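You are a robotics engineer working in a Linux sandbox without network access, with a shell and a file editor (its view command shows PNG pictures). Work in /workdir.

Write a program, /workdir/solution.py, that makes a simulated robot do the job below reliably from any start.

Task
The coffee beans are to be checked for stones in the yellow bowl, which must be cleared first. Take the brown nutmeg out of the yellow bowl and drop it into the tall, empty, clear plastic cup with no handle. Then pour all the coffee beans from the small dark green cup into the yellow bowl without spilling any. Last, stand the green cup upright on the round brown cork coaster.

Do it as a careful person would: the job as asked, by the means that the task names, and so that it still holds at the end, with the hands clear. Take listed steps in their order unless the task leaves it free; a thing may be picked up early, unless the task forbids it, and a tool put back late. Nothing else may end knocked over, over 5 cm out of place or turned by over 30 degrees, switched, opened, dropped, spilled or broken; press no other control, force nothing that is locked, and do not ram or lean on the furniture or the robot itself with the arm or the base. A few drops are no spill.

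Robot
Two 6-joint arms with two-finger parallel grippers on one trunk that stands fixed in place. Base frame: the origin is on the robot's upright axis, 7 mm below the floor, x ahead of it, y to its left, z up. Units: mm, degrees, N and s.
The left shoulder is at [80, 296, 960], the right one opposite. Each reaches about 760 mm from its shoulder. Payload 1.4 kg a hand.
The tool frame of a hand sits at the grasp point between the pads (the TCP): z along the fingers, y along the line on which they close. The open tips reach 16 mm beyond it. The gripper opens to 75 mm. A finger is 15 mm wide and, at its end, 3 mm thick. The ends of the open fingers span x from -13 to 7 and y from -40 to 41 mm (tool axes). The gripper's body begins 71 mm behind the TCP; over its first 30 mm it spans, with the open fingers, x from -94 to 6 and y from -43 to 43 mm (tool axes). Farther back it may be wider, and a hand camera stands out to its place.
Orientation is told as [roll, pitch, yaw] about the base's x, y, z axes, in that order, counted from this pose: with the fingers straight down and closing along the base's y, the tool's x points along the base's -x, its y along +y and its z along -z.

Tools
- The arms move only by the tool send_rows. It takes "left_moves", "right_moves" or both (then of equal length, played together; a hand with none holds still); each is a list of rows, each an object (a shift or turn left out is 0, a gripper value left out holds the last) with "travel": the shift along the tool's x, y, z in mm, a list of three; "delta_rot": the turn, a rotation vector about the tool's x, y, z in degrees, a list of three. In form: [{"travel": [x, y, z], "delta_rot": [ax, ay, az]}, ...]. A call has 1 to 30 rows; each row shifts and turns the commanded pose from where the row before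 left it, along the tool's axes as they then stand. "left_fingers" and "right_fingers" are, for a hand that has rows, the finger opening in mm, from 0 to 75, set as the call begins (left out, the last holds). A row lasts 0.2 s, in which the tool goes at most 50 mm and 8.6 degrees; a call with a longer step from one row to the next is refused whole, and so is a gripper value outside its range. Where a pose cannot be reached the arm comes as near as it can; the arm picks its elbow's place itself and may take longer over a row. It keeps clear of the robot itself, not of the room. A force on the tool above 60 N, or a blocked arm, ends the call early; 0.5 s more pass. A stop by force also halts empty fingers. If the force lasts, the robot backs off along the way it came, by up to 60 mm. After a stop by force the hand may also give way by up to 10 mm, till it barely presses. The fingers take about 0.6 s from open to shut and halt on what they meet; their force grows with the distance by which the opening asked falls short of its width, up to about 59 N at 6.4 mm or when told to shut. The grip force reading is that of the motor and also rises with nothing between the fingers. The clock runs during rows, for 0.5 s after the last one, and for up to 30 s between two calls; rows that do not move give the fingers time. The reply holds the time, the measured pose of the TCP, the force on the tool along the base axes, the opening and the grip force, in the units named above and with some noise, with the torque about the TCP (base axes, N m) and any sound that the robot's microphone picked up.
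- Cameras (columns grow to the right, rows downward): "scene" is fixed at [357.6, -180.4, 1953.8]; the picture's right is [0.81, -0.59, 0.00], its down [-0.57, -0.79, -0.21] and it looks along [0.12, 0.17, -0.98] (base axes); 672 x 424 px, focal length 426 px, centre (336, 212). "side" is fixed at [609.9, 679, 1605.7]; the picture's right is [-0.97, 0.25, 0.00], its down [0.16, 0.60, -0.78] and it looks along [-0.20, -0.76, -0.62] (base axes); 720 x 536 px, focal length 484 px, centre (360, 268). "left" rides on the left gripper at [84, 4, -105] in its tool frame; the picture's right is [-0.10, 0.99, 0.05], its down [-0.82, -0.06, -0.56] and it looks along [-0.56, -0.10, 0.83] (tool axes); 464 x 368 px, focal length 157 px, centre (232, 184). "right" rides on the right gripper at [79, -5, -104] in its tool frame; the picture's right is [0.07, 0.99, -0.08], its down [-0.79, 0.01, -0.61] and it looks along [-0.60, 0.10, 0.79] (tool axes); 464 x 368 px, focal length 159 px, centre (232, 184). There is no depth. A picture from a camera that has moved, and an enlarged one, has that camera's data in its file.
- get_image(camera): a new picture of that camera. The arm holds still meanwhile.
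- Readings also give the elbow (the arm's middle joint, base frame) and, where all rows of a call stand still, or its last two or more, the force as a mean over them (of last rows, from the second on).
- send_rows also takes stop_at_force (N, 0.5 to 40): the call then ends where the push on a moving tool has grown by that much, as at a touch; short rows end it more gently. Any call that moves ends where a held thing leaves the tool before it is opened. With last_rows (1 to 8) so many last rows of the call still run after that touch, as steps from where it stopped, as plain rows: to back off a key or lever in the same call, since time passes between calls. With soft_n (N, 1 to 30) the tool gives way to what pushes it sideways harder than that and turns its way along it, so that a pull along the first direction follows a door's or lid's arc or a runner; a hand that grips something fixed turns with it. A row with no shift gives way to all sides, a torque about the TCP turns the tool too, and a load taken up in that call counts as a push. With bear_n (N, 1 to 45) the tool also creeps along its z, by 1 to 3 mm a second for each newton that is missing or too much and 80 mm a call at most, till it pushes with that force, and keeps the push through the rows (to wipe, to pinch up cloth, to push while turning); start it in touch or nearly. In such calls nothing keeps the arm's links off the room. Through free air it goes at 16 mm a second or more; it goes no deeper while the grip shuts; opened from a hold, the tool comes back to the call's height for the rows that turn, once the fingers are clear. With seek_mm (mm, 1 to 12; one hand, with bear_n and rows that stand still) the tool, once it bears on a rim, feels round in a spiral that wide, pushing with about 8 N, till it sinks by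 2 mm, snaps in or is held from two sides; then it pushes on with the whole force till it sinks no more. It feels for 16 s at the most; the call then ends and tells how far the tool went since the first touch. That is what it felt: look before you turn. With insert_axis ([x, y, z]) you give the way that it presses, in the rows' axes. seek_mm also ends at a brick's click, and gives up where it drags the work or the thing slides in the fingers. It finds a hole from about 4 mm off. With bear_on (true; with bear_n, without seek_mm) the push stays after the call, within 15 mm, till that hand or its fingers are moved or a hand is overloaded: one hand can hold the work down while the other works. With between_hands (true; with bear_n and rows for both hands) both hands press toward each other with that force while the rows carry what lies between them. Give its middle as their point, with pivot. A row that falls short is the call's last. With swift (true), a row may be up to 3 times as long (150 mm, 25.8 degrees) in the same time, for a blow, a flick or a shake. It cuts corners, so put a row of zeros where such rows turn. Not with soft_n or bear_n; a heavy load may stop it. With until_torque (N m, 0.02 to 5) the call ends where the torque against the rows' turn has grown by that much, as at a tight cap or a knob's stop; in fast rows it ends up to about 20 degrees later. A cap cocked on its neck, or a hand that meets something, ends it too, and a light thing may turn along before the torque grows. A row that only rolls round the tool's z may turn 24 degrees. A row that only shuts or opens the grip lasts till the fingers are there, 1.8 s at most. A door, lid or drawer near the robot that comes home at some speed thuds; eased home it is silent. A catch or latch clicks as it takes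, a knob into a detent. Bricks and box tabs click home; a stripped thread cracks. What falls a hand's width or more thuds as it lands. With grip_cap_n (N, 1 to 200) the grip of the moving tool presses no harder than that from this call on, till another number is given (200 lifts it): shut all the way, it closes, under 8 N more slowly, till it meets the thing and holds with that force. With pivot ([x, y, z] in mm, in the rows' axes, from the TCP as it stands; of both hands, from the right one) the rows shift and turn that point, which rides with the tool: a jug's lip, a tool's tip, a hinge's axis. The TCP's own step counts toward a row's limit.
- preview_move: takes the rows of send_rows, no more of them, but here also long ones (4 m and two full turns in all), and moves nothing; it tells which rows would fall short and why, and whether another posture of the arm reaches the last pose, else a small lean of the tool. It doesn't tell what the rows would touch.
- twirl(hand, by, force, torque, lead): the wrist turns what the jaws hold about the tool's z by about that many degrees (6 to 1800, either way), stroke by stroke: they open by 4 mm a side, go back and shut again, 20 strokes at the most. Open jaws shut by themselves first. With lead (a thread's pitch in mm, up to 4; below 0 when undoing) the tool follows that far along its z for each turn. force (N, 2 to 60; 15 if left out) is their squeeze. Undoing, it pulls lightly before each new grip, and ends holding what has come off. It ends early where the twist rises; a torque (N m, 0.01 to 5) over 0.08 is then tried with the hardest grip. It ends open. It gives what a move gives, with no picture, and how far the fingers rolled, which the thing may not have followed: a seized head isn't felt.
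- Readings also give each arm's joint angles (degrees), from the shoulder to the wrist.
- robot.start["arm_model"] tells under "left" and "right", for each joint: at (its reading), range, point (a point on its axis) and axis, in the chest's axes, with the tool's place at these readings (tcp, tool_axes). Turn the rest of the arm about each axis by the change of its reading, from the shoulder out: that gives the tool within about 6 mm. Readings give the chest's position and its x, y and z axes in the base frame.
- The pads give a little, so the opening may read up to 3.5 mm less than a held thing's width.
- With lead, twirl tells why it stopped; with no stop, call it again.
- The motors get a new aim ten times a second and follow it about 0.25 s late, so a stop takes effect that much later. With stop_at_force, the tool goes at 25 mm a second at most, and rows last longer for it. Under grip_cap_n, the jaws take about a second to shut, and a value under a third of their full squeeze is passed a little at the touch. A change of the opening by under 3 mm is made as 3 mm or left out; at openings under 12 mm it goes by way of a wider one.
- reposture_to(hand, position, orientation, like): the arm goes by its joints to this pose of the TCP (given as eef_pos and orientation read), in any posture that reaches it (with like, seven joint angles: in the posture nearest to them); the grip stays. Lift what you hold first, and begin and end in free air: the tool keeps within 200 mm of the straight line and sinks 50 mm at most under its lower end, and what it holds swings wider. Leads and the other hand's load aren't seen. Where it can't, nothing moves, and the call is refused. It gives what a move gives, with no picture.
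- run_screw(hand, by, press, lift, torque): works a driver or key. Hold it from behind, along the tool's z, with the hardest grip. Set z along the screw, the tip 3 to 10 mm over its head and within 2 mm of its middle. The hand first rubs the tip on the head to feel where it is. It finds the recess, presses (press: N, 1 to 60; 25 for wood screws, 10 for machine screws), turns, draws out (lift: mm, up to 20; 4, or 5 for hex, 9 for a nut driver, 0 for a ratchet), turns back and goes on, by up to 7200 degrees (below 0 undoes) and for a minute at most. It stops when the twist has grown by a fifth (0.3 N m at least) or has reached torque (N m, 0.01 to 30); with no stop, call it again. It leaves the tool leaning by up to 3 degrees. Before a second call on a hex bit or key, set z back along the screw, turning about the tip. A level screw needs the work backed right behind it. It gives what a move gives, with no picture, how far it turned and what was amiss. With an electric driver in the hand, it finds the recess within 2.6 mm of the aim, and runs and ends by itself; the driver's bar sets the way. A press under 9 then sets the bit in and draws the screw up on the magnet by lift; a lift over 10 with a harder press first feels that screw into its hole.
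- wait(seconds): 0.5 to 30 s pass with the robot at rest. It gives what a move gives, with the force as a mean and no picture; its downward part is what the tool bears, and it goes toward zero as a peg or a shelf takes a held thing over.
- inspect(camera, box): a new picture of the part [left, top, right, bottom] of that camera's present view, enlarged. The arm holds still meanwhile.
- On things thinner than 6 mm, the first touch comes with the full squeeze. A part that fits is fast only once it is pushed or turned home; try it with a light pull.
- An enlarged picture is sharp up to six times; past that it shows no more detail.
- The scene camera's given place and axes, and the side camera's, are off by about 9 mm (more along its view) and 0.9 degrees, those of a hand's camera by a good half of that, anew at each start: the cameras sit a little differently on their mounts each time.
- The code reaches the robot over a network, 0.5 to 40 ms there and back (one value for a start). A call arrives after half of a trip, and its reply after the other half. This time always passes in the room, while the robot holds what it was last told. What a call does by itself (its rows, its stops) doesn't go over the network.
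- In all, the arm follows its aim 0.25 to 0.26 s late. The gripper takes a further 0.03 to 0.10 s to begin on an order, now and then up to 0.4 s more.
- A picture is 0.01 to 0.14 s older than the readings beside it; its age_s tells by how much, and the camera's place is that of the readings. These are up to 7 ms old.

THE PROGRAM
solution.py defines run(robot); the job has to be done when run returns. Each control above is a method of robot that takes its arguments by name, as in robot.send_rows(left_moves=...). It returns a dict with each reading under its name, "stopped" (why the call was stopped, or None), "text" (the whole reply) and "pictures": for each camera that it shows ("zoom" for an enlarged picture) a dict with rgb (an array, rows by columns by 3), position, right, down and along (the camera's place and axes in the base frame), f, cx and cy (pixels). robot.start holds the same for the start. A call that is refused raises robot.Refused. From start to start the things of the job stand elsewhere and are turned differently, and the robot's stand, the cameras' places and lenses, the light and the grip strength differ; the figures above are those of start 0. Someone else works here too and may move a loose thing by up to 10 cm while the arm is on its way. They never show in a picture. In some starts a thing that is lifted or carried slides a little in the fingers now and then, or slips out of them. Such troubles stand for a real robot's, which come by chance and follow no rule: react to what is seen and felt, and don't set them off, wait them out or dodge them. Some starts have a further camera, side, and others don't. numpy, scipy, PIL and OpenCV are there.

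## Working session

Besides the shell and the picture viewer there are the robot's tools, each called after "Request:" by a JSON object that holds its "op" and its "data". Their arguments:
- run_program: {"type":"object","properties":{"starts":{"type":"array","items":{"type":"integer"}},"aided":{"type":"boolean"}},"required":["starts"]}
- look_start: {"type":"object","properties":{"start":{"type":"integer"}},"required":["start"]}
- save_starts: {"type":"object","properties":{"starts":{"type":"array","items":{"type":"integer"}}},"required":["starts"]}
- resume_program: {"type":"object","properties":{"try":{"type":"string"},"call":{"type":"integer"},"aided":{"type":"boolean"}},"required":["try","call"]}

Start 0 reads:
t: 0.0
left_eef_pos: [298.8, 244.1, 885.2]
left_orientation: [-0.4, 0.0, 0.0]
left_wrist_force: [0.6, -0.5, 0.9]
left_wrist_torque: [-0.02, -0.03, 0.0]
left_width: 74.9
left_grasp_force: 0.0
left_joint angles: [10.9, 7.6, 0.0, 118.7, 53.7, 89.6, 10.9]
left_elbow: [114.0, 290.0, 1222.1]
right_eef_pos: [306.6, -299.4, 884.5]
right_orientation: [-0.3, -0.3, 0.7]
right_wrist_force: [0.3, 0.4, 0.0]
right_wrist_torque: [-0.02, -0.01, 0.01]
right_width: 74.9
right_grasp_force: 0.0
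right_joint angles: [0.4, 7.9, 0.0, 118.3, 53.5, 90.3, -0.3]
right_elbow: [117.2, -300.3, 1221.0]
chest position: [0.0, -0.0, 960.0]
chest axes: [[1.0, 0.0, 0.0], [0.0, 1.0, 0.0], [0.0, 0.0, 1.0]]
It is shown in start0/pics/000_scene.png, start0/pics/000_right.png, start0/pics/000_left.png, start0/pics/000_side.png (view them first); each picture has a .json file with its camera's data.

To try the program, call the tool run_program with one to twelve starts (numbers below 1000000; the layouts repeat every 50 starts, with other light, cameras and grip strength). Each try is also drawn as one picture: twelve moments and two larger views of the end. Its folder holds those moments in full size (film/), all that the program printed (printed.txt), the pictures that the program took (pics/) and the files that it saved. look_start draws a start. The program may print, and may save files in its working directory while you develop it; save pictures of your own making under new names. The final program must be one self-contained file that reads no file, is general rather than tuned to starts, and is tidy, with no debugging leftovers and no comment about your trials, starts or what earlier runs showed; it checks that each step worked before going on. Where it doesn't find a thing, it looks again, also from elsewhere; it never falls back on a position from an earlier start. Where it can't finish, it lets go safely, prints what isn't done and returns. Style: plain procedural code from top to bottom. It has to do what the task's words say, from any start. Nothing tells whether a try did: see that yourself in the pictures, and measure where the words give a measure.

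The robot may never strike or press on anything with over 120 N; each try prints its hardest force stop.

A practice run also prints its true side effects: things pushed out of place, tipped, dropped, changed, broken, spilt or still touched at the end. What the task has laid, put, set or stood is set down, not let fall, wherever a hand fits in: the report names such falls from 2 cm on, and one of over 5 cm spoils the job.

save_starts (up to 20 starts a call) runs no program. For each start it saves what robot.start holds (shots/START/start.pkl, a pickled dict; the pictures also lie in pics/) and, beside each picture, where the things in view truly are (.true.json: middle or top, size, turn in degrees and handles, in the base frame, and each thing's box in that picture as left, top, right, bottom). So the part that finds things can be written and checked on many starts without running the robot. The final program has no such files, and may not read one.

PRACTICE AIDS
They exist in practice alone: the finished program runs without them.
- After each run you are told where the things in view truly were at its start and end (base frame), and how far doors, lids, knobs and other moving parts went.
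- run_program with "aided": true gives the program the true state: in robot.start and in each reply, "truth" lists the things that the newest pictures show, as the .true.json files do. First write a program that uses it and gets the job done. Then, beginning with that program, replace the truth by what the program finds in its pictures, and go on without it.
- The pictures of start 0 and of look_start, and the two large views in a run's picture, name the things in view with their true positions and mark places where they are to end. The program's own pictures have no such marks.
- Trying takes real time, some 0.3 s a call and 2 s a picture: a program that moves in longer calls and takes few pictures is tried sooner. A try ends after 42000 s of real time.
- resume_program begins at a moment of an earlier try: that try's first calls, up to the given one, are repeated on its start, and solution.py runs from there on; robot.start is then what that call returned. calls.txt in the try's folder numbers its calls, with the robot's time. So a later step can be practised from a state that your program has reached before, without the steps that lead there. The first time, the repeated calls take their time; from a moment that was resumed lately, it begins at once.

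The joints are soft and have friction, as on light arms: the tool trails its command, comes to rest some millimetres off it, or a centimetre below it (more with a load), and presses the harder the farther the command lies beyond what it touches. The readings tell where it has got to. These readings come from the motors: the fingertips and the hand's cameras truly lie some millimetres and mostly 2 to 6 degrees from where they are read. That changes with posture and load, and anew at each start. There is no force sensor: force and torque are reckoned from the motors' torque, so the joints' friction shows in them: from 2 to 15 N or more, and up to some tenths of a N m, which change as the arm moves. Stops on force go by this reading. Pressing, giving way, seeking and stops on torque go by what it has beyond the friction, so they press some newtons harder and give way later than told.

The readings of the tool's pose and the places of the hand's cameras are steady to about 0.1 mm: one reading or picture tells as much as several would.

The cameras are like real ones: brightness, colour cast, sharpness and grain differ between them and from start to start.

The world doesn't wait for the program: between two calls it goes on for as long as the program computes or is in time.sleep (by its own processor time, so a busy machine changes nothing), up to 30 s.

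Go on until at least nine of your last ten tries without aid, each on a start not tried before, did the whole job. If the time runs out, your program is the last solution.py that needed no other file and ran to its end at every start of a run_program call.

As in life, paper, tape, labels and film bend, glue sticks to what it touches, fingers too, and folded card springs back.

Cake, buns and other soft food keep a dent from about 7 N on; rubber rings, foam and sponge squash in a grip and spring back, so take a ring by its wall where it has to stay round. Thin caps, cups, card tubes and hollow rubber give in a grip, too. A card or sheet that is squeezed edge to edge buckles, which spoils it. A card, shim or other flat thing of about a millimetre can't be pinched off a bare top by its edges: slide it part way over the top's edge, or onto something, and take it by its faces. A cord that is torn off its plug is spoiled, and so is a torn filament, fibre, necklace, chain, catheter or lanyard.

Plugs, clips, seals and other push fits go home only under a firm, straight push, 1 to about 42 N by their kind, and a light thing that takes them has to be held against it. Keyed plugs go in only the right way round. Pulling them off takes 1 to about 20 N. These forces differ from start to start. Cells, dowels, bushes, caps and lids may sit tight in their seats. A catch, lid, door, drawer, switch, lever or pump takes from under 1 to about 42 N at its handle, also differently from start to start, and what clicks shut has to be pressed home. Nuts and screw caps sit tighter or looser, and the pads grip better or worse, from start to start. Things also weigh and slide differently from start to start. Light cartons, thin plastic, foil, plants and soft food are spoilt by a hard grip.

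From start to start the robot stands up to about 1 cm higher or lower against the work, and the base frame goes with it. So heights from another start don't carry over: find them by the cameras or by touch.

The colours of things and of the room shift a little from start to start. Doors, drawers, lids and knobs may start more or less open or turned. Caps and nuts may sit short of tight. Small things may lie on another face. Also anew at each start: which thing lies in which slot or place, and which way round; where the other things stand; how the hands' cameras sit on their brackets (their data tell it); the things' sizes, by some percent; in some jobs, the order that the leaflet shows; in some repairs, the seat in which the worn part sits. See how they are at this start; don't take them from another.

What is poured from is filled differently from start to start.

```bash
cd /workdir; ls -laR . | head -60; cat start0/pics/*.json | head -150; nproc; free -g
```

```text
.:
total 16
drwxr-xr-x  4 agent agent 4096 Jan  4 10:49 .
drwxr-xr-x 22 root  root  4096 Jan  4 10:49 ..
drwxr-xr-x  2 agent agent 4096 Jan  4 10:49 pics
drwxr-xr-x  3 agent agent 4096 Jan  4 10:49 start0

./pics:
total 8
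drwxr-xr-x 2 agent agent 4096 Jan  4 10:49 .
drwxr-xr-x 4 agent agent 4096 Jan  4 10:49 ..

./start0:
total 12
drwxr-xr-x 3 agent agent 4096 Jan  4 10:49 .
drwxr-xr-x 4 agent agent 4096 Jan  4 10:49 ..
drwxr-xr-x 2 agent agent 4096 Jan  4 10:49 pics

./start0/pics:
total 1540
drwxr-xr-x 2 agent agent   4096 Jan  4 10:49 .
drwxr-xr-x 3 agent agent   4096 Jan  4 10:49 ..
-rw-r--r-- 1 agent agent    195 Jan  1  1970 000_left.json
-rw-r--r-- 1 agent agent 212379 Jan  1  1970 000_left.png
-rw-r--r-- 1 agent agent    196 Jan  1  1970 000_right.json
-rw-r--r-- 1 agent agent 287459 Jan  1  1970 000_right.png
-rw-r--r-- 1 agent agent    196 Jan  1  1970 000_scene.json
-rw-r--r-- 1 agent agent 436541 Jan  1  1970 000_scene.png
-rw-r--r-- 1 agent agent    196 Jan  1  1970 000_side.json
-rw-r--r-- 1 agent agent 608670 Jan  1  1970 000_side.png
{"position": [214.2, 250.0, 990.2], "right": [0.1032, 0.9931, -0.0547], "down": [0.8241, -0.0545, 0.5638], "along": [0.557, -0.1033, -0.824], "f": 157.3, "cx": 232.0, "cy": 184.0, "age_s": 0.019}{"position": [226.5, -304.6, 988.0], "right": [-0.0858, 0.9937, 0.0719], "down": [0.7888, 0.0237, 0.6142], "along": [0.6087, 0.1093, -0.7858], "f": 158.8, "cx": 232.0, "cy": 184.0, "age_s": 0.044}{"position": [357.6, -180.4, 1953.8], "right": [0.8093, -0.5874, 0.0], "down": [-0.5745, -0.7915, -0.2087], "along": [0.1226, 0.1689, -0.978], "f": 426.1, "cx": 336.0, "cy": 212.0, "age_s": 0.045}{"position": [609.9, 679.0, 1605.7], "right": [-0.9678, 0.2517, 0.0], "down": [0.1563, 0.6009, -0.7839], "along": [-0.1973, -0.7587, -0.6208], "f": 483.8, "cx": 360.0, "cy": 268.0, "age_s": 0.023}2
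               total        used        free      shared  buff/cache   available
Mem:               3           0           3           0           0           3
Swap:              0           0           0
```

View /workdir/start0/pics/000_scene.png

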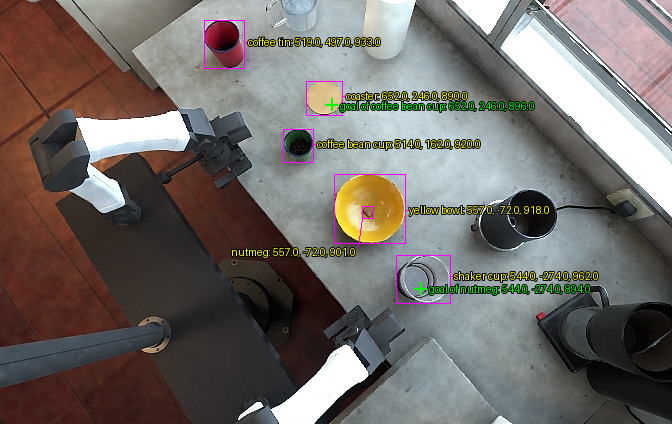

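View /workdir/start0/pics/000_side.png

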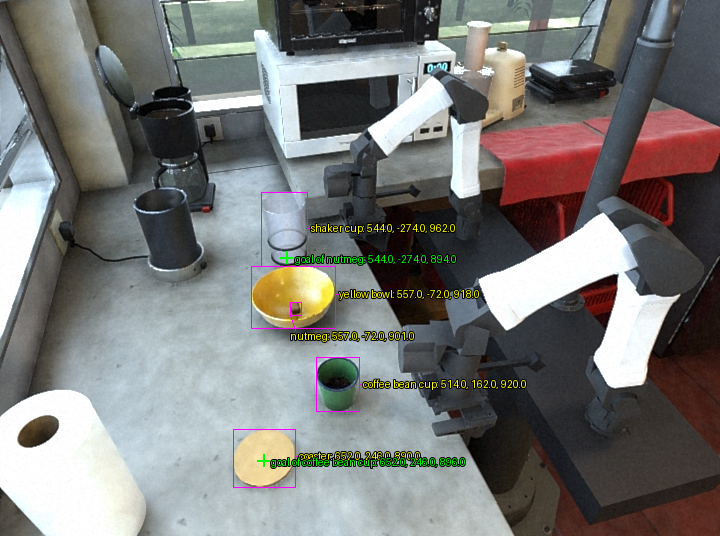

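View /workdir/start0/pics/000_left.png

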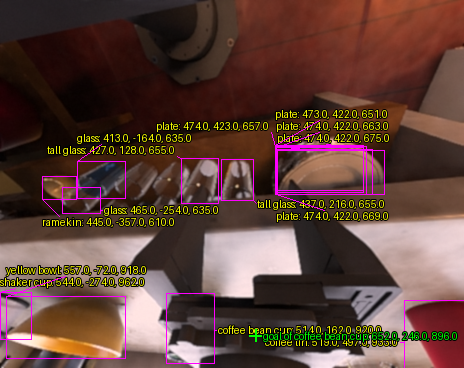

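View /workdir/start0/pics/000_right.png

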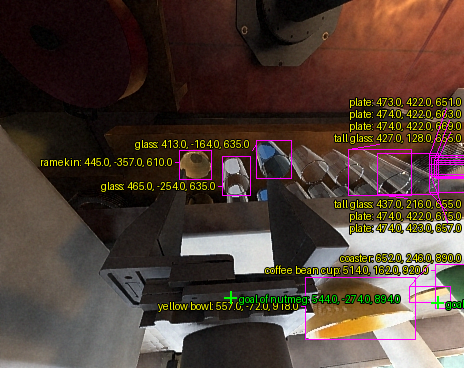

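Request:
{"op": "save_starts", "data": {"starts": [0,1,2,3,4,5,6,7,8,9,10,11,12,13,14,15,16,17,18,19]}}

```text
shots/0: start.pkl, pics/000_scene.true.json, pics/000_right.true.json, pics/000_left.true.json, pics/000_side.true.json
shots/1: start.pkl, pics/000_scene.true.json, pics/000_right.true.json, pics/000_left.true.json, pics/000_side.true.json
shots/2: start.pkl, pics/000_scene.true.json, pics/000_right.true.json, pics/000_left.true.json, pics/000_side.true.json
shots/3: start.pkl, pics/000_scene.true.json, pics/000_right.true.json, pics/000_left.true.json, pics/000_side.true.json
shots/4: start.pkl, pics/000_scene.true.json, pics/000_right.true.json, pics/000_left.true.json, pics/000_side.true.json
shots/5: start.pkl, pics/000_scene.true.json, pics/000_right.true.json, pics/000_left.true.json, pics/000_side.true.json
shots/6: start.pkl, pics/000_scene.true.json, pics/000_right.true.json, pics/000_left.true.json, pics/000_side.true.json
shots/7: start.pkl, pics/000_scene.true.json, pics/000_right.true.json, pics/000_left.true.json, pics/000_side.true.json
shots/8: start.pkl, pics/000_scene.true.json, pics/000_right.true.json, pics/000_left.true.json, pics/000_side.true.json
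shots/9: start.pkl, pics/000_scene.true.json, pics/000_right.true.json, pics/000_left.true.json, pics/000_side.true.json
shots/10: start.pkl, pics/000_scene.true.json, pics/000_right.true.json, pics/000_left.true.json, pics/000_side.true.json
shots/11: start.pkl, pics/000_scene.true.json, pics/000_right.true.json, pics/000_left.true.json, pics/000_side.true.json
shots/12: start.pkl, pics/000_scene.true.json, pics/000_right.true.json, pics/000_left.true.json, pics/000_side.true.json
shots/13: start.pkl, pics/000_scene.true.json, pics/000_right.true.json, pics/000_left.true.json, pics/000_side.true.json
shots/14: start.pkl, pics/000_scene.true.json, pics/000_right.true.json, pics/000_left.true.json, pics/000_side.true.json
shots/15: start.pkl, pics/000_scene.true.json, pics/000_right.true.json, pics/000_left.true.json, pics/000_side.true.json
shots/16: start.pkl, pics/000_scene.true.json, pics/000_right.true.json, pics/000_left.true.json, pics/000_side.true.json
shots/17: start.pkl, pics/000_scene.true.json, pics/000_right.true.json, pics/000_left.true.json, pics/000_side.true.json
shots/18: start.pkl, pics/000_scene.true.json, pics/000_right.true.json, pics/000_left.true.json, pics/000_side.true.json
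shots/19: start.pkl, pics/000_scene.true.json, pics/000_right.true.json, pics/000_left.true.json, pics/000_side.true.json
```

```bash
cd /workdir; ls -R shots/0 pics | head -30; python3 -c "
import json,pickle
print(json.dumps(json.load(open('shots/0/pics/000_scene.true.json')),indent=0)[:4000].replace('\n',' '))
d=pickle.load(open('shots/0/start.pkl','rb'))
for k,v in d.items():
    if k!='pictures': print(k,':',v)
print({k:list(v.keys()) for k,v in d['pictures'].items()})
"; python3 -c "import cv2,scipy,numpy;print(cv2.__version__,scipy.__version__,numpy.__version__)"; python3 --version; pip list 2>/dev/null
```

```text
pics:

shots/0:
pics
start.pkl

shots/0/pics:
000_left.json
000_left.png
000_left.true.json
000_right.json
000_right.png
000_right.true.json
000_scene.json
000_scene.png
000_scene.true.json
000_side.json
000_side.png
000_side.true.json
{ "time_s": 0.0, "things": [ { "name": "nutmeg", "centre": [ 557.0, -72.0, 901.0 ], "size": [ 27.0, 21.0, 18.0 ], "yaw": -86.0, "tilt": 0, "foot_top_z": [ 891.0, 910.0 ], "box": [ 362, 206, 373, 218 ] }, { "name": "shaker cup", "centre": [ 544.0, -274.0, 962.0 ], "size": [ 100.0, 95.0, 150.0 ], "yaw": -107.0, "tilt": 0, "foot_top_z": [ 887.0, 1038.0 ], "box": [ 396, 255, 450, 303 ] }, { "name": "coffee bean cup", "centre": [ 514.0, 162.0, 920.0 ], "size": [ 72.0, 68.0, 65.0 ], "yaw": -68.0, "tilt": 0, "foot_top_z": [ 887.0, 953.0 ], "box": [ 283, 129, 313, 162 ] }, { "name": "yellow bowl", "centre": [ 557.0, -72.0, 918.0 ], "size": [ 170.0, 162.0, 61.0 ], "yaw": -86.0, "tilt": 0, "foot_top_z": [ 887.0, 949.0 ], "box": [ 334, 174, 405, 243 ] }, { "name": "coaster", "centre": [ 652.0, 246.0, 890.0 ], "size": [ 97.0, 97.0, 6.0 ], "yaw": 74.0, "tilt": 0, "foot_top_z": [ 887.0, 893.0 ], "box": [ 306, 81, 342, 115 ] }, { "name":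 "tall glass", "centre": [ 437.0, 216.0, 655.0 ], "size": [ 70.0, 70.0, 135.0 ], "yaw": -17.0, "tilt": 0, "foot_top_z": [ 587.0, 723.0 ] }, { "name": "tall glass", "centre": [ 427.0, 128.0, 655.0 ], "size": [ 70.0, 70.0, 135.0 ], "yaw": 3.0, "tilt": 0, "foot_top_z": [ 587.0, 723.0 ] }, { "name": "glass", "centre": [ 465.0, -254.0, 635.0 ], "size": [ 70.0, 70.0, 95.0 ], "yaw": 94.0, "tilt": 0, "foot_top_z": [ 587.0, 683.0 ] }, { "name": "glass", "centre": [ 413.0, -164.0, 635.0 ], "size": [ 70.0, 70.0, 95.0 ], "yaw": 107.0, "tilt": 0, "foot_top_z": [ 587.0, 683.0 ] }, { "name": "ramekin", "centre": [ 445.0, -357.0, 610.0 ], "size": [ 80.0, 76.0, 46.0 ], "yaw": -78.0, "tilt": 0, "foot_top_z": [ 587.0, 633.0 ] }, { "name": "plate", "centre": [ 474.0, 422.0, 675.0 ], "size": [ 230.0, 230.0, 24.0 ], "yaw": -45.0, "tilt": 0, "foot_top_z": [ 662.0, 687.0 ] }, { "name": "plate", "centre": [ 474.0, 422.0, 669.0 ], "size": [ 230.0, 230.0, 24.0 ], "yaw": 44.0, "tilt": 0, "foot_top_z": [ 657.0, 682.0 ] }, { "name": "plate", "centre": [ 474.0, 422.0, 663.0 ], "size": [ 230.0, 230.0, 24.0 ], "yaw": -120.0, "tilt": 0, "foot_top_z": [ 651.0, 676.0 ] }, { "name": "coffee tin", "centre": [ 519.0, 497.0, 933.0 ], "size": [ 90.0, 86.0, 90.0 ], "yaw": -69.0, "tilt": 0, "foot_top_z": [ 887.0, 978.0 ], "box": [ 204, 20, 244, 68 ] }, { "name": "plate", "centre": [ 474.0, 423.0, 657.0 ], "size": [ 230.0, 230.0, 24.0 ], "yaw": -22.0, "tilt": 0, "foot_top_z": [ 645.0, 670.0 ] }, { "name": "plate", "centre": [ 473.0, 422.0, 651.0 ], "size": [ 230.0, 230.0, 24.0 ], "yaw": 131.0, "tilt": 0, "foot_top_z": [ 639.0, 664.0 ] } ] }
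stopped : None
text : t: 0.0
left_eef_pos: [298.8, 244.1, 885.2]
left_orientation: [-0.4, 0.0, 0.0]
left_wrist_force: [0.6, -0.5, 0.9]
left_wrist_torque: [-0.02, -0.03, 0.0]
left_width: 74.9
left_grasp_force: 0.0
left_joint angles: [10.9, 7.6, 0.0, 118.7, 53.7, 89.6, 10.9]
left_elbow: [114.0, 290.0, 1222.1]
right_eef_pos: [306.6, -299.4, 884.5]
right_orientation: [-0.3, -0.3, 0.7]
right_wrist_force: [0.3, 0.4, 0.0]
right_wrist_torque: [-0.02, -0.01, 0.01]
right_width: 74.9
right_grasp_force: 0.0
right_joint angles: [0.4, 7.9, 0.0, 118.3, 53.5, 90.3, -0.3]
right_elbow: [117.2, -300.3, 1221.0]
chest position: [0.0, -0.0, 960.0]
chest axes: [[1.0, 0.0, 0.0], [0.0, 1.0, 0.0], [0.0, 0.0, 1.0]]
t : 0.0
left_eef_pos : [298.8, 244.1, 885.2]
left_orientation : [-0.4, 0.0, 0.0]
left_wrist_force : [0.6, -0.5, 0.9]
left_wrist_torque : [-0.02, -0.03, 0.0]
left_width : 74.9
left_grasp_force : 0.0
left_joint angles : [10.9, 7.6, 0.0, 118.7, 53.7, 89.6, 10.9]
left_elbow : [114.0, 290.0, 1222.1]
right_eef_pos : [306.6, -299.4, 884.5]
right_orientation : [-0.3, -0.3, 0.7]
right_wrist_force : [0.3, 0.4, 0.0]
right_wrist_torque : [-0.02, -0.01, 0.01]
right_width : 74.9
right_grasp_force : 0.0
right_joint angles : [0.4, 7.9, 0.0, 118.3, 53.5, 90.3, -0.3]
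right_elbow : [117.2, -300.3, 1221.0]
chest position : [0.0, -0.0, 960.0]
chest axes : [[1.0, 0.0, 0.0], [0.0, 1.0, 0.0], [0.0, 0.0, 1.0]]
arm_model : {'left': {'at': [10.9, 7.56, 0.0, 118.65, 53.7, 89.56, 10.9], 'range': [[-148.0, 173.0], [-88.0, 118.0], [0.0, 0.0], [2.0, 175.0], [-88.0, 88.0], [2.0, 178.0], [-118.0, 118.0]], 'point': [[60.0, 300.0, -40.9], [79.6, 296.2, 0.0], [79.6, 296.2, 0.0], [113.7, 289.6, 261.7], [342.7, 245.6, 165.4], [381.6, 238.1, 91.4], [342.8, 245.3, 56.1]], 'axis': [[0.0, 0.0, -1.0], [0.189, 0.982, 0.0], [0.0, 0.0, 0.0], [0.189, 0.982, 0.0], [0.189, 0.982, 0.0], [0.982, -0.189, 0.0014], [0.0001, 0.0078, 1.0]], 'slides': [False, False, False, False, False, False, False], 'tcp': [298.8, 244.3, -74.9], 'tool_axes': [[-1.0, 0.0, 0.0001], [0.0, 1.0, -0.0078], [-0.0001, -0.0078, -1.0]]}, 'right': {'at': [0.37, 7.95, 0.0, 118.33, 53.46, 90.28, -0.33], 'range': [[-148.0, 173.0], [-88.0, 118.0], [0.0, 0.0], [2.0, 175.0], [-88.0, 88.0], [2.0, 178.0], [-118.0, 118.0]], 'point': [[60.0, -300.0, -40.9], [80.0, -299.8, 0.0], [80.0, -299.8, 0.0], [116.5, -299.6, 261.5], [349.5, -298.1, 164.9], [389.3, -297.9, 91.0], [350.0, -298.3, 55.6]], 'axis': [[0.0, 0.0, 1.0], [-0.0064, 1.0, 0.0], [0.0, 0.0, 0.0], [-0.0064, 1.0, 0.0], [-0.0064, 1.0, 0.0], [-1.0, -0.0064, -0.0045], [0.0046, -0.0048, -1.0]], 'slides': [False, False, False, False, False, False, False], 'tcp': [306.6, -299.5, -75.6], 'tool_axes': [[-0.9999, -0.0121, -0.0045], [-0.0121, 0.9999, -0.0048], [0.0046, -0.0048, -1.0]]}}
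{'scene': ['position', 'right', 'down', 'along', 'f', 'cx', 'cy', 'age_s', 'rgb'], 'right': ['position', 'right', 'down', 'along', 'f', 'cx', 'cy', 'age_s', 'rgb'], 'left': ['position', 'right', 'down', 'along', 'f', 'cx', 'cy', 'age_s', 'rgb'], 'side': ['position', 'right', 'down', 'along', 'f', 'cx', 'cy', 'age_s', 'rgb']}
4.12.0 1.16.1 2.3.5
Python 3.13.15
```

Request:
{"op": "save_starts", "data": {"starts": [20,21,22,23,24,25,26,27,28,29,30,31,32,33,34,35,36,37,38,39]}}

```text
shots/20: start.pkl, pics/000_scene.true.json, pics/000_right.true.json, pics/000_left.true.json, pics/000_side.true.json
shots/21: start.pkl, pics/000_scene.true.json, pics/000_right.true.json, pics/000_left.true.json, pics/000_side.true.json
shots/22: start.pkl, pics/000_scene.true.json, pics/000_right.true.json, pics/000_left.true.json, pics/000_side.true.json
shots/23: start.pkl, pics/000_scene.true.json, pics/000_right.true.json, pics/000_left.true.json, pics/000_side.true.json
shots/24: start.pkl, pics/000_scene.true.json, pics/000_right.true.json, pics/000_left.true.json, pics/000_side.true.json
shots/25: start.pkl, pics/000_scene.true.json, pics/000_right.true.json, pics/000_left.true.json, pics/000_side.true.json
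shots/26: start.pkl, pics/000_scene.true.json, pics/000_right.true.json, pics/000_left.true.json, pics/000_side.true.json
shots/27: start.pkl, pics/000_scene.true.json, pics/000_right.true.json, pics/000_left.true.json, pics/000_side.true.json
shots/28: start.pkl, pics/000_scene.true.json, pics/000_right.true.json, pics/000_left.true.json, pics/000_side.true.json
shots/29: start.pkl, pics/000_scene.true.json, pics/000_right.true.json, pics/000_left.true.json, pics/000_side.true.json
shots/30: start.pkl, pics/000_scene.true.json, pics/000_right.true.json, pics/000_left.true.json, pics/000_side.true.json
shots/31: start.pkl, pics/000_scene.true.json, pics/000_right.true.json, pics/000_left.true.json, pics/000_side.true.json
shots/32: start.pkl, pics/000_scene.true.json, pics/000_right.true.json, pics/000_left.true.json, pics/000_side.true.json
shots/33: start.pkl, pics/000_scene.true.json, pics/000_right.true.json, pics/000_left.true.json, pics/000_side.true.json
shots/34: start.pkl, pics/000_scene.true.json, pics/000_right.true.json, pics/000_left.true.json, pics/000_side.true.json
shots/35: start.pkl, pics/000_scene.true.json, pics/000_right.true.json, pics/000_left.true.json, pics/000_side.true.json
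shots/36: start.pkl, pics/000_scene.true.json, pics/000_right.true.json, pics/000_left.true.json, pics/000_side.true.json
shots/37: start.pkl, pics/000_scene.true.json, pics/000_right.true.json, pics/000_left.true.json, pics/000_side.true.json
shots/38: start.pkl, pics/000_scene.true.json, pics/000_right.true.json, pics/000_left.true.json, pics/000_side.true.json
shots/39: start.pkl, pics/000_scene.true.json, pics/000_right.true.json, pics/000_left.true.json, pics/000_side.true.json
```

Request:
{"op": "save_starts", "data": {"starts": [40,41,42,43,44,45,46,47,48,49,50,51,52,53,54,55,56,57,58,59]}}

```text
shots/40: start.pkl, pics/000_scene.true.json, pics/000_right.true.json, pics/000_left.true.json, pics/000_side.true.json
shots/41: start.pkl, pics/000_scene.true.json, pics/000_right.true.json, pics/000_left.true.json, pics/000_side.true.json
shots/42: start.pkl, pics/000_scene.true.json, pics/000_right.true.json, pics/000_left.true.json, pics/000_side.true.json
shots/43: start.pkl, pics/000_scene.true.json, pics/000_right.true.json, pics/000_left.true.json, pics/000_side.true.json
shots/44: start.pkl, pics/000_scene.true.json, pics/000_right.true.json, pics/000_left.true.json, pics/000_side.true.json
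shots/45: start.pkl, pics/000_scene.true.json, pics/000_right.true.json, pics/000_left.true.json, pics/000_side.true.json
shots/46: start.pkl, pics/000_scene.true.json, pics/000_right.true.json, pics/000_left.true.json, pics/000_side.true.json
shots/47: start.pkl, pics/000_scene.true.json, pics/000_right.true.json, pics/000_left.true.json, pics/000_side.true.json
shots/48: start.pkl, pics/000_scene.true.json, pics/000_right.true.json, pics/000_left.true.json, pics/000_side.true.json
shots/49: start.pkl, pics/000_scene.true.json, pics/000_right.true.json, pics/000_left.true.json, pics/000_side.true.json
shots/50: start.pkl, pics/000_scene.true.json, pics/000_right.true.json, pics/000_left.true.json, pics/000_side.true.json
shots/51: start.pkl, pics/000_scene.true.json, pics/000_right.true.json, pics/000_left.true.json, pics/000_side.true.json
shots/52: start.pkl, pics/000_scene.true.json, pics/000_right.true.json, pics/000_left.true.json, pics/000_side.true.json
shots/53: start.pkl, pics/000_scene.true.json, pics/000_right.true.json, pics/000_left.true.json, pics/000_side.true.json
shots/54: start.pkl, pics/000_scene.true.json, pics/000_right.true.json, pics/000_left.true.json, pics/000_side.true.json
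shots/55: start.pkl, pics/000_scene.true.json, pics/000_right.true.json, pics/000_left.true.json, pics/000_side.true.json
shots/56: start.pkl, pics/000_scene.true.json, pics/000_right.true.json, pics/000_left.true.json, pics/000_side.true.json
shots/57: start.pkl, pics/000_scene.true.json, pics/000_right.true.json, pics/000_left.true.json, pics/000_side.true.json
shots/58: start.pkl, pics/000_scene.true.json, pics/000_right.true.json, pics/000_left.true.json, pics/000_side.true.json
shots/59: start.pkl, pics/000_scene.true.json, pics/000_right.true.json, pics/000_left.true.json, pics/000_side.true.json
```

```bash
cd /workdir; mkdir -p dev; cat > dev/common.py <<'E'
import json,pickle,glob,numpy as np,cv2
def start(s): return pickle.load(open(f'/workdir/shots/{s}/start.pkl','rb'))
def truth(s):
    out={}
    for f in sorted(glob.glob(f'/workdir/shots/{s}/pics/000_*.true.json')):
        for t in json.load(open(f))['things']:
            if t['centre'][2]>800:
                if 'scene' in f or t['name'] not in out: out[t['name']]=t
    return out
def save(p,rgb): cv2.imwrite(p,np.ascontiguousarray(rgb[...,::-1]))
E
cd dev; python3 -c "
from common import *
for s in range(60):
    T=truth(s); d=start(s)
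    o=f'{s:2d} '
    for n in ['nutmeg','yellow bowl','shaker cup','coffee bean cup','coaster']:
        t=T.get(n)
        o+= n[:3]+('?' if t is None else str([int(v) for v in t['centre'][:2]+t['size']]).replace(' ',''))+' '
    c=d['pictures']['scene']
    print(o, 'z',T['yellow bowl']['foot_top_z'][0],'side' if 'side' in d['pictures'] else '', [(k,v['centre'][:2]) for k,v in T.items() if k not in ['nutmeg','yellow bowl','shaker cup','coffee bean cup','coaster']])
for s in range(0,60,3):
    d=start(s);c=d['pictures']['scene'];print(s,c['position'],np.round(c['along'],2),c['f'],c['rgb'].shape,d['left_eef_pos'],d['right_eef_pos'],d['pictures']['left']['f'],d['pictures']['left']['rgb'].shape, d['chest position'])
"
```

```text
 0 nut[557,-72,27,21,18] yel[557,-72,170,162,61] sha[544,-274,100,95,150] cof[514,162,72,68,65] coa[652,246,97,97,6]  z 887.0 side [('coffee tin', [519.0, 497.0])]
 1 nut[565,-122,26,20,17] yel[565,-122,170,162,61] sha[546,-419,100,95,150] cof[477,31,72,68,65] coa[488,215,94,94,6]  z 876.0 side [('coffee tin', [529.0, 447.0])]
 2 nut[546,68,27,21,18] yel[546,68,170,162,61] sha[498,-174,100,95,150] cof[482,237,72,68,65] coa[493,425,88,88,6]  z 880.0 side []
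 3 nut[579,-103,27,21,17] yel[579,-103,170,162,61] sha[555,-270,100,95,150] cof[662,64,72,68,65] coa[554,323,86,86,6]  z 881.0 side [('coffee tin', [538.0, 465.0])]
 4 nut[531,-273,27,21,17] yel[531,-273,170,162,61] sha[443,-544,100,95,150] cof[622,-125,72,68,65] coa[642,-15,93,93,6]  z 885.0 side [('coffee tin', [583.0, 295.0])]
 5 nut[547,-90,25,19,18] yel[547,-90,170,162,61] sha[491,-249,100,95,150] cof[503,139,72,68,65] coa[589,362,88,88,6]  z 883.0 side [('microwave door', [297.0, -606.0]), ('coffee tin', [509.0, 479.0]), ('microwave turntable', [301.0, -801.0]), ('toaster oven door', [288.0, -657.0])]
 6 nut[593,-88,25,20,19] yel[593,-88,170,162,61] sha[446,-279,100,95,150] cof[503,115,72,68,65] coa[569,329,92,92,6]  z 874.0 side [('coffee tin', [634.0, 480.0])]
 7 nut[530,-146,25,19,19] yel[530,-146,170,162,61] sha[470,-328,100,95,150] cof[503,30,72,68,65] coa[558,187,94,94,6]  z 880.0 side [('coffee tin', [495.0, 422.0]), ('milk frother switch', [712.0, -292.0])]
 8 nut[665,-63,27,21,19] yel[665,-63,170,162,61] sha[593,-253,100,95,150] cof[650,112,72,68,65] coa[624,235,90,90,6]  z 888.0 side [('coffee tin', [617.0, 504.0])]
 9 nut[582,-36,25,19,18] yel[582,-36,170,162,61] sha[558,-262,100,95,150] cof[548,113,72,68,65] coa[502,288,93,93,6]  z 889.0 side []
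10 nut[594,50,27,20,18] yel[594,50,170,162,61] sha[461,-234,100,95,150] cof[565,296,72,68,65] coa[506,431,88,88,6]  z 873.0 side [('microwave stop button', [122.0, -632.0]), ('microwave door', [351.0, -634.0]), ('microwave time dial', [100.0, -624.0]), ('microwave start button', [78.0, -634.0])]
11 nut[649,-94,25,19,17] yel[649,-94,170,162,61] sha[513,-283,100,95,150] cof[663,77,72,68,65] coa[518,264,91,91,6]  z 880.0 side [('coffee tin', [616.0, 475.0])]
12 nut[599,-177,28,21,19] yel[599,-177,170,162,61] sha[617,-330,100,95,150] cof[471,-52,72,68,65] coa[494,224,94,94,6]  z 887.0 side [('coffee tin', [580.0, 392.0])]
13 nut[576,3,27,21,17] yel[576,3,170,162,61] sha[514,-233,100,95,150] cof[551,158,72,68,65] coa[595,279,92,92,6]  z 872.0 side []
14 nut[548,-49,25,19,18] yel[548,-49,170,162,61] sha[456,-330,100,95,150] cof[594,220,72,68,65] coa[472,320,85,85,6]  z 887.0 side [('microwave door', [184.0, -682.0]), ('microwave stop button', [-39.0, -638.0]), ('microwave time dial', [-60.0, -627.0]), ('microwave start button', [-83.0, -633.0]), ('coffee tin', [617.0, 517.0]), ('microwave turntable', [152.0, -875.0]), ('toaster oven door', [166.0, -731.0])]
15 nut[554,-69,26,20,18] yel[554,-69,170,162,61] sha[500,-339,100,95,150] cof[444,115,72,68,65] coa[627,332,86,86,6]  z 876.0 side []
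16 nut[544,53,25,20,19] yel[544,53,170,162,61] sha[587,-124,100,95,150] cof[428,240,72,68,65] coa[527,329,87,87,6]  z 881.0 side []
17 nut[510,-159,28,21,17] yel[510,-159,170,162,61] sha[476,-319,100,95,150] cof[645,-1,72,68,65] coa[431,130,90,90,6]  z 887.0 side [('microwave door', [220.0, -640.0]), ('coffee tin', [516.0, 411.0]), ('microwave turntable', [209.0, -835.0]), ('clear jug', [712.0, 421.0])]
18 nut[504,30,26,20,18] yel[504,30,170,162,61] sha[439,-285,100,95,150] cof[366,157,72,68,65] coa[473,295,91,91,6]  z 872.0 side [('microwave door', [220.0, -629.0]), ('microwave turntable', [211.0, -825.0]), ('coffee tin', [504.0, 600.0]), ('toaster oven door', [207.0, -680.0]), ('clear jug', [699.0, 437.0])]
19 nut[509,-89,28,21,19] yel[509,-89,170,162,61] sha[406,-308,100,95,150] cof[500,159,72,68,65] coa[419,362,89,89,6]  z 878.0 side [('microwave door', [193.0, -669.0]), ('coffee tin', [540.0, 480.0]), ('microwave stop button', [-33.0, -641.0]), ('microwave time dial', [-55.0, -631.0]), ('microwave start button', [-77.0, -638.0]), ('microwave turntable', [174.0, -864.0]), ('toaster oven door', [178.0, -719.0])]
20 nut[582,-112,27,21,17] yel[582,-112,170,162,61] sha[448,-301,100,95,150] cof[491,24,72,68,65] coa[599,224,95,95,6]  z 879.0 side [('coffee tin', [543.0, 457.0])]
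21 nut[555,-64,25,19,17] yel[555,-64,170,162,61] sha[561,-240,100,95,150] cof[565,207,72,68,65] coa[431,278,93,93,6]  z 889.0 side [('coffee tin', [509.0, 504.0])]
22 nut[600,-11,27,21,18] yel[600,-11,170,162,61] sha[543,-248,100,95,150] cof[705,190,72,68,65] coa[466,294,97,97,6]  z 880.0 side []
23 nut[545,-34,25,19,17] yel[545,-34,170,162,61] sha[527,-268,100,95,150] cof[462,189,72,68,65] coa[631,221,87,87,6]  z 880.0 side [('microwave door', [189.0, -664.0]), ('coffee tin', [608.0, 532.0])]
24 nut[567,30,27,21,18] yel[567,30,170,162,61] sha[509,-261,100,95,150] cof[605,206,72,68,65] coa[614,334,95,95,6]  z 877.0 side []
25 nut[519,-49,26,20,19] yel[519,-49,170,162,61] sha[423,-281,100,95,150] cof[602,158,72,68,65] coa[464,315,96,96,6]  z 883.0 side [('microwave door', [209.0, -681.0]), ('coffee tin', [543.0, 521.0])]
26 nut[582,-157,28,22,19] yel[582,-157,170,162,61] sha[441,-226,100,95,150] cof[665,73,72,68,65] coa[583,265,93,93,6]  z 887.0 side [('coffee tin', [589.0, 413.0])]
27 nut[593,-38,26,20,19] yel[593,-38,170,162,61] sha[539,-219,100,95,150] cof[524,189,72,68,65] coa[446,320,85,85,6]  z 884.0 side [('coffee tin', [529.0, 529.0])]
28 nut[558,5,27,21,18] yel[558,5,170,162,61] sha[436,-331,100,95,150] cof[574,140,72,68,65] coa[611,402,96,96,6]  z 878.0 side []
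29 nut[558,-63,25,19,18] yel[558,-63,170,162,61] sha[555,-265,100,95,150] cof[697,97,72,68,65] coa[533,306,96,96,6]  z 875.0 side []
30 nut[588,-164,25,19,19] yel[588,-164,170,162,61] sha[505,-320,100,95,150] cof[607,51,72,68,65] coa[554,173,93,93,6]  z 872.0 side [('coffee tin', [560.0, 405.0])]
31 nut[546,-141,25,19,18] yel[546,-141,170,162,61] sha[522,-391,100,95,150] cof[666,59,72,68,65] coa[702,200,96,96,6]  z 870.0 side [('coffee tin', [597.0, 427.0])]
32 nut[588,-86,24,19,18] yel[588,-86,170,162,61] sha[455,-337,100,95,150] cof[501,108,72,68,65] coa[613,322,85,85,6]  z 884.0 side [('coffee tin', [574.0, 483.0])]
33 nut[540,-168,26,20,18] yel[540,-168,170,162,61] sha[529,-429,100,95,150] cof[421,12,72,68,65] coa[538,227,83,83,6]  z 886.0 side [('coffee tin', [548.0, 401.0])]
34 nut[569,-68,27,21,19] yel[569,-68,170,162,61] sha[545,-323,100,95,150] cof[496,81,72,68,65] coa[451,326,87,87,6]  z 886.0 side [('coffee tin', [541.0, 501.0])]
35 nut[611,-141,25,19,17] yel[611,-141,170,162,61] sha[627,-428,100,95,150] cof[668,64,72,68,65] coa[701,276,83,83,6]  z 888.0 side [('coffee tin', [553.0, 426.0])]
36 nut[568,-198,25,19,19] yel[568,-198,170,162,61] sha[526,-451,100,95,150] cof[717,-36,72,68,65] coa[578,148,95,95,6]  z 881.0 side [('coffee tin', [631.0, 369.0])]
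37 nut[579,-35,25,19,19] yel[579,-35,170,162,61] sha[440,-228,100,95,150] cof[481,117,72,68,65] coa[547,247,95,95,6]  z 885.0 side [('microwave door', [297.0, -646.0]), ('coffee tin', [577.0, 535.0]), ('toaster oven door', [284.0, -696.0])]
38 nut[587,-112,25,20,18] yel[587,-112,170,162,61] sha[528,-330,100,95,150] cof[569,123,72,68,65] coa[569,312,92,92,6]  z 883.0 side [('coffee tin', [646.0, 455.0])]
39 nut[462,-57,26,20,18] yel[462,-57,170,162,61] sha[372,-206,100,95,150] cof[472,214,72,68,65] coa[600,296,97,97,6]  z 885.0 side [('microwave door', [215.0, -612.0]), ('coffee tin', [463.0, 513.0]), ('clear jug', [696.0, 453.0]), ('coffee maker switch', [650.0, -544.0])]
40 nut[582,-195,27,21,18] yel[582,-195,170,162,61] sha[567,-386,100,95,150] cof[613,-24,72,68,65] coa[757,192,89,89,6]  z 873.0 side [('coffee tin', [618.0, 374.0])]
41 nut[493,-69,28,22,17] yel[493,-69,170,162,61] sha[510,-217,100,95,150] cof[602,96,72,68,65] coa[460,197,88,88,6]  z 876.0 side [('coffee tin', [502.0, 501.0])]
42 nut[548,-92,27,21,18] yel[548,-92,170,162,61] sha[383,-324,100,95,150] cof[442,125,72,68,65] coa[616,181,93,93,6]  z 880.0 side [('microwave door', [192.0, -676.0]), ('coffee tin', [616.0, 473.0]), ('microwave turntable', [160.0, -869.0])]
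43 nut[586,-2,25,19,17] yel[586,-2,170,162,61] sha[508,-278,100,95,150] cof[677,224,72,68,65] coa[571,278,87,87,6]  z 887.0 side []
44 nut[522,-93,26,20,19] yel[522,-93,170,162,61] sha[452,-346,100,95,150] cof[590,152,72,68,65] coa[501,352,91,91,6]  z 887.0 side [('coffee tin', [527.0, 477.0])]
45 nut[602,-109,25,19,18] yel[602,-109,170,162,61] sha[520,-348,100,95,150] cof[703,60,72,68,65] coa[661,258,91,91,6]  z 887.0 side []
46 nut[575,-128,25,19,19] yel[575,-128,170,162,61] sha[460,-337,100,95,150] cof[591,95,72,68,65] coa[467,295,85,85,6]  z 880.0 side [('coffee tin', [566.0, 442.0])]
47 nut[582,-177,25,19,19] yel[582,-177,170,162,61] sha[479,-412,100,95,150] cof[514,-14,72,68,65] coa[733,235,87,87,6]  z 885.0 side [('coffee tin', [569.0, 393.0])]
48 nut[574,-147,26,20,19] yel[574,-147,170,162,61] sha[529,-369,100,95,150] cof[502,96,72,68,65] coa[701,139,87,87,6]  z 873.0 side [('coffee tin', [565.0, 423.0])]
49 nut[617,-140,25,19,19] yel[617,-140,170,162,61] sha[631,-369,100,95,150] cof[671,-5,72,68,65] coa[715,340,96,96,6]  z 871.0 side [('coffee tin', [569.0, 428.0])]
50 nut[557,-72,27,21,18] yel[557,-72,170,162,61] sha[544,-274,100,95,150] cof[514,162,72,68,65] coa[652,246,97,97,6]  z 887.0 side [('coffee tin', [519.0, 497.0])]
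51 nut[565,-122,26,20,17] yel[565,-122,170,162,61] sha[546,-419,100,95,150] cof[477,31,72,68,65] coa[488,215,94,94,6]  z 876.0 side [('coffee tin', [529.0, 447.0])]
52 nut[546,68,27,21,18] yel[546,68,170,162,61] sha[498,-174,100,95,150] cof[482,237,72,68,65] coa[493,425,88,88,6]  z 880.0 side []
53 nut[579,-103,27,21,17] yel[579,-103,170,162,61] sha[555,-270,100,95,150] cof[662,64,72,68,65] coa[554,323,86,86,6]  z 881.0 side [('coffee tin', [538.0, 465.0])]
54 nut[531,-273,27,21,17] yel[531,-273,170,162,61] sha[443,-544,100,95,150] cof[622,-125,72,68,65] coa[642,-15,93,93,6]  z 885.0 side [('coffee tin', [583.0, 295.0])]
55 nut[547,-90,25,19,18] yel[547,-90,170,162,61] sha[491,-249,100,95,150] cof[503,139,72,68,65] coa[589,362,88,88,6]  z 883.0 side [('microwave door', [297.0, -606.0]), ('coffee tin', [509.0, 479.0]), ('microwave turntable', [301.0, -801.0]), ('toaster oven door', [288.0, -657.0])]
56 nut[593,-88,25,20,19] yel[593,-88,170,162,61] sha[446,-279,100,95,150] cof[503,115,72,68,65] coa[569,329,92,92,6]  z 874.0 side [('coffee tin', [634.0, 480.0])]
57 nut[530,-146,25,19,19] yel[530,-146,170,162,61] sha[470,-328,100,95,150] cof[503,30,72,68,65] coa[558,187,94,94,6]  z 880.0 side [('coffee tin', [495.0, 422.0]), ('milk frother switch', [712.0, -292.0])]
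58 nut[665,-63,27,21,19] yel[665,-63,170,162,61] sha[593,-253,100,95,150] cof[650,112,72,68,65] coa[624,235,90,90,6]  z 888.0 side [('coffee tin', [617.0, 504.0])]
59 nut[582,-36,25,19,18] yel[582,-36,170,162,61] sha[558,-262,100,95,150] cof[548,113,72,68,65] coa[502,288,93,93,6]  z 889.0 side []
0 [ 357.6 -180.4 1953.8] [ 0.12  0.17 -0.98] 426.1 (424, 672, 3) [298.8, 244.1, 885.2] [306.6, -299.4, 884.5] 157.3 (368, 464, 3) [0.0, -0.0, 960.0]
3 [ 522.  -193.3 1973.9] [-0.08  0.14 -0.99] 482.2 (424, 672, 3) [306.1, 300.5, 885.9] [306.3, -298.7, 884.6] 170.5 (368, 464, 3) [-0.0, -0.1, 959.9]
6 [ 568.2 -185.8 1996.7] [-0.18  0.12 -0.98] 546.2 (424, 672, 3) [398.3, 302.9, 884.7] [294.2, -376.0, 884.3] 156.1 (368, 464, 3) [-0.2, -0.0, 960.2]
9 [ 523.4 -267.7 1937.3] [-0.14  0.24 -0.96] 436.2 (424, 672, 3) [302.7, 302.1, 890.3] [305.3, -300.5, 884.4] 163.0 (368, 464, 3) [-0.1, -0.1, 960.0]
12 [ 417.9 -326.6 1962. ] [ 0.08  0.3  -0.95] 544.1 (424, 672, 3) [306.4, 302.3, 885.1] [305.5, -302.7, 884.1] 182.4 (368, 464, 3) [-0.1, 0.2, 960.2]
15 [ 656.7  -80.9 1995.7] [-0.27  0.07 -0.96] 577.8 (424, 672, 3) [306.2, 300.0, 885.1] [306.0, -297.8, 884.1] 181.2 (368, 464, 3) [0.1, -0.0, 959.8]
18 [ 641.3   84.2 1972.2] [-0.33 -0.14 -0.93] 493.5 (424, 672, 3) [305.6, 300.0, 1032.8] [236.7, -463.4, 1034.4] 189.8 (368, 464, 3) [-0.2, 0.0, 960.2]
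21 [ 396.1 -306.4 1912.9] [ 0.03  0.34 -0.94] 509.0 (424, 672, 3) [307.0, 300.0, 885.3] [306.4, -300.5, 884.5] 181.2 (368, 464, 3) [0.0, 0.0, 960.0]
24 [ 283.7   50.8 1978.3] [ 0.23 -0.1  -0.97] 575.5 (424, 672, 3) [305.0, 303.8, 885.3] [308.7, -300.5, 884.4] 157.4 (368, 464, 3) [0.1, -0.1, 960.1]
27 [ 600.4  313.1 1944.1] [-0.19 -0.36 -0.91] 445.2 (424, 672, 3) [305.5, 301.9, 885.0] [307.9, -301.4, 884.7] 159.7 (368, 464, 3) [-0.1, 0.0, 960.1]
30 [ 334.5  265.6 2289. ] [ 0.08 -0.29 -0.95] 582.5 (424, 672, 3) [305.7, 299.9, 884.7] [305.3, -300.4, 884.2] 195.2 (368, 464, 3) [0.1, 0.0, 960.1]
33 [ 130.7 -105.4 1990.4] [ 0.31 -0.04 -0.95] 572.9 (424, 672, 3) [302.3, 298.1, 888.2] [307.3, -297.9, 884.5] 159.2 (368, 464, 3) [-0.0, 0.0, 960.2]
36 [ 428.3 -421.5 2021.7] [ 0.06  0.27 -0.96] 490.0 (424, 672, 3) [306.7, 298.9, 884.8] [304.0, -299.8, 884.1] 161.1 (368, 464, 3) [0.1, 0.1, 960.1]
39 [ 120.5   32.9 2012.1] [ 0.26 -0.08 -0.96] 582.5 (424, 672, 3) [306.3, 298.6, 1032.9] [238.0, -461.9, 1034.5] 185.7 (368, 464, 3) [-0.0, -0.1, 960.0]
42 [ 331.3 -416.7 1944. ] [ 0.    0.34 -0.94] 522.0 (424, 672, 3) [305.7, 300.0, 1033.3] [238.2, -461.0, 1033.9] 190.7 (368, 464, 3) [0.1, -0.1, 960.1]
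45 [ 334.4   88.4 2003.7] [ 0.17 -0.19 -0.97] 456.1 (424, 672, 3) [308.0, 297.7, 885.8] [302.8, -300.8, 885.0] 172.6 (368, 464, 3) [-0.0, 0.0, 960.0]
48 [ 753.1 -304.3 1962.6] [-0.3   0.21 -0.93] 509.6 (424, 672, 3) [305.9, 299.3, 884.9] [305.7, -300.3, 884.1] 192.6 (368, 464, 3) [0.1, 0.2, 960.0]
51 [ 504.1  -18.4 2025. ] [-0.11 -0.12 -0.99] 469.5 (424, 672, 3) [301.7, 299.8, 887.0] [306.6, -298.0, 884.6] 172.9 (368, 464, 3) [-0.1, -0.0, 959.9]
54 [ 761.  -309.9 2044.5] [-0.34  0.06 -0.94] 582.5 (424, 672, 3) [303.8, 301.8, 885.3] [179.7, -531.0, 887.5] 177.3 (368, 464, 3) [0.2, -0.0, 960.0]
57 [ 129.8 -329.8 2289.8] [ 0.19  0.25 -0.95] 582.5 (424, 672, 3) [237.3, 460.2, 1033.1] [298.4, -244.0, 884.3] 185.8 (368, 464, 3) [-0.0, 0.1, 960.0]
```

```bash
cd /workdir/dev; python3 -c "
from common import *
for k in range(2):
    ims=[start(s)['pictures']['scene']['rgb'] for s in range(1+k*9,10+k*9)]
    ims=[cv2.resize(i,(672,424)) for i in ims]
    save(f'm{k}.png',np.vstack([np.hstack(ims[i*3:i*3+3]) for i in range(3)]))
"
```

```text
(no output)
```

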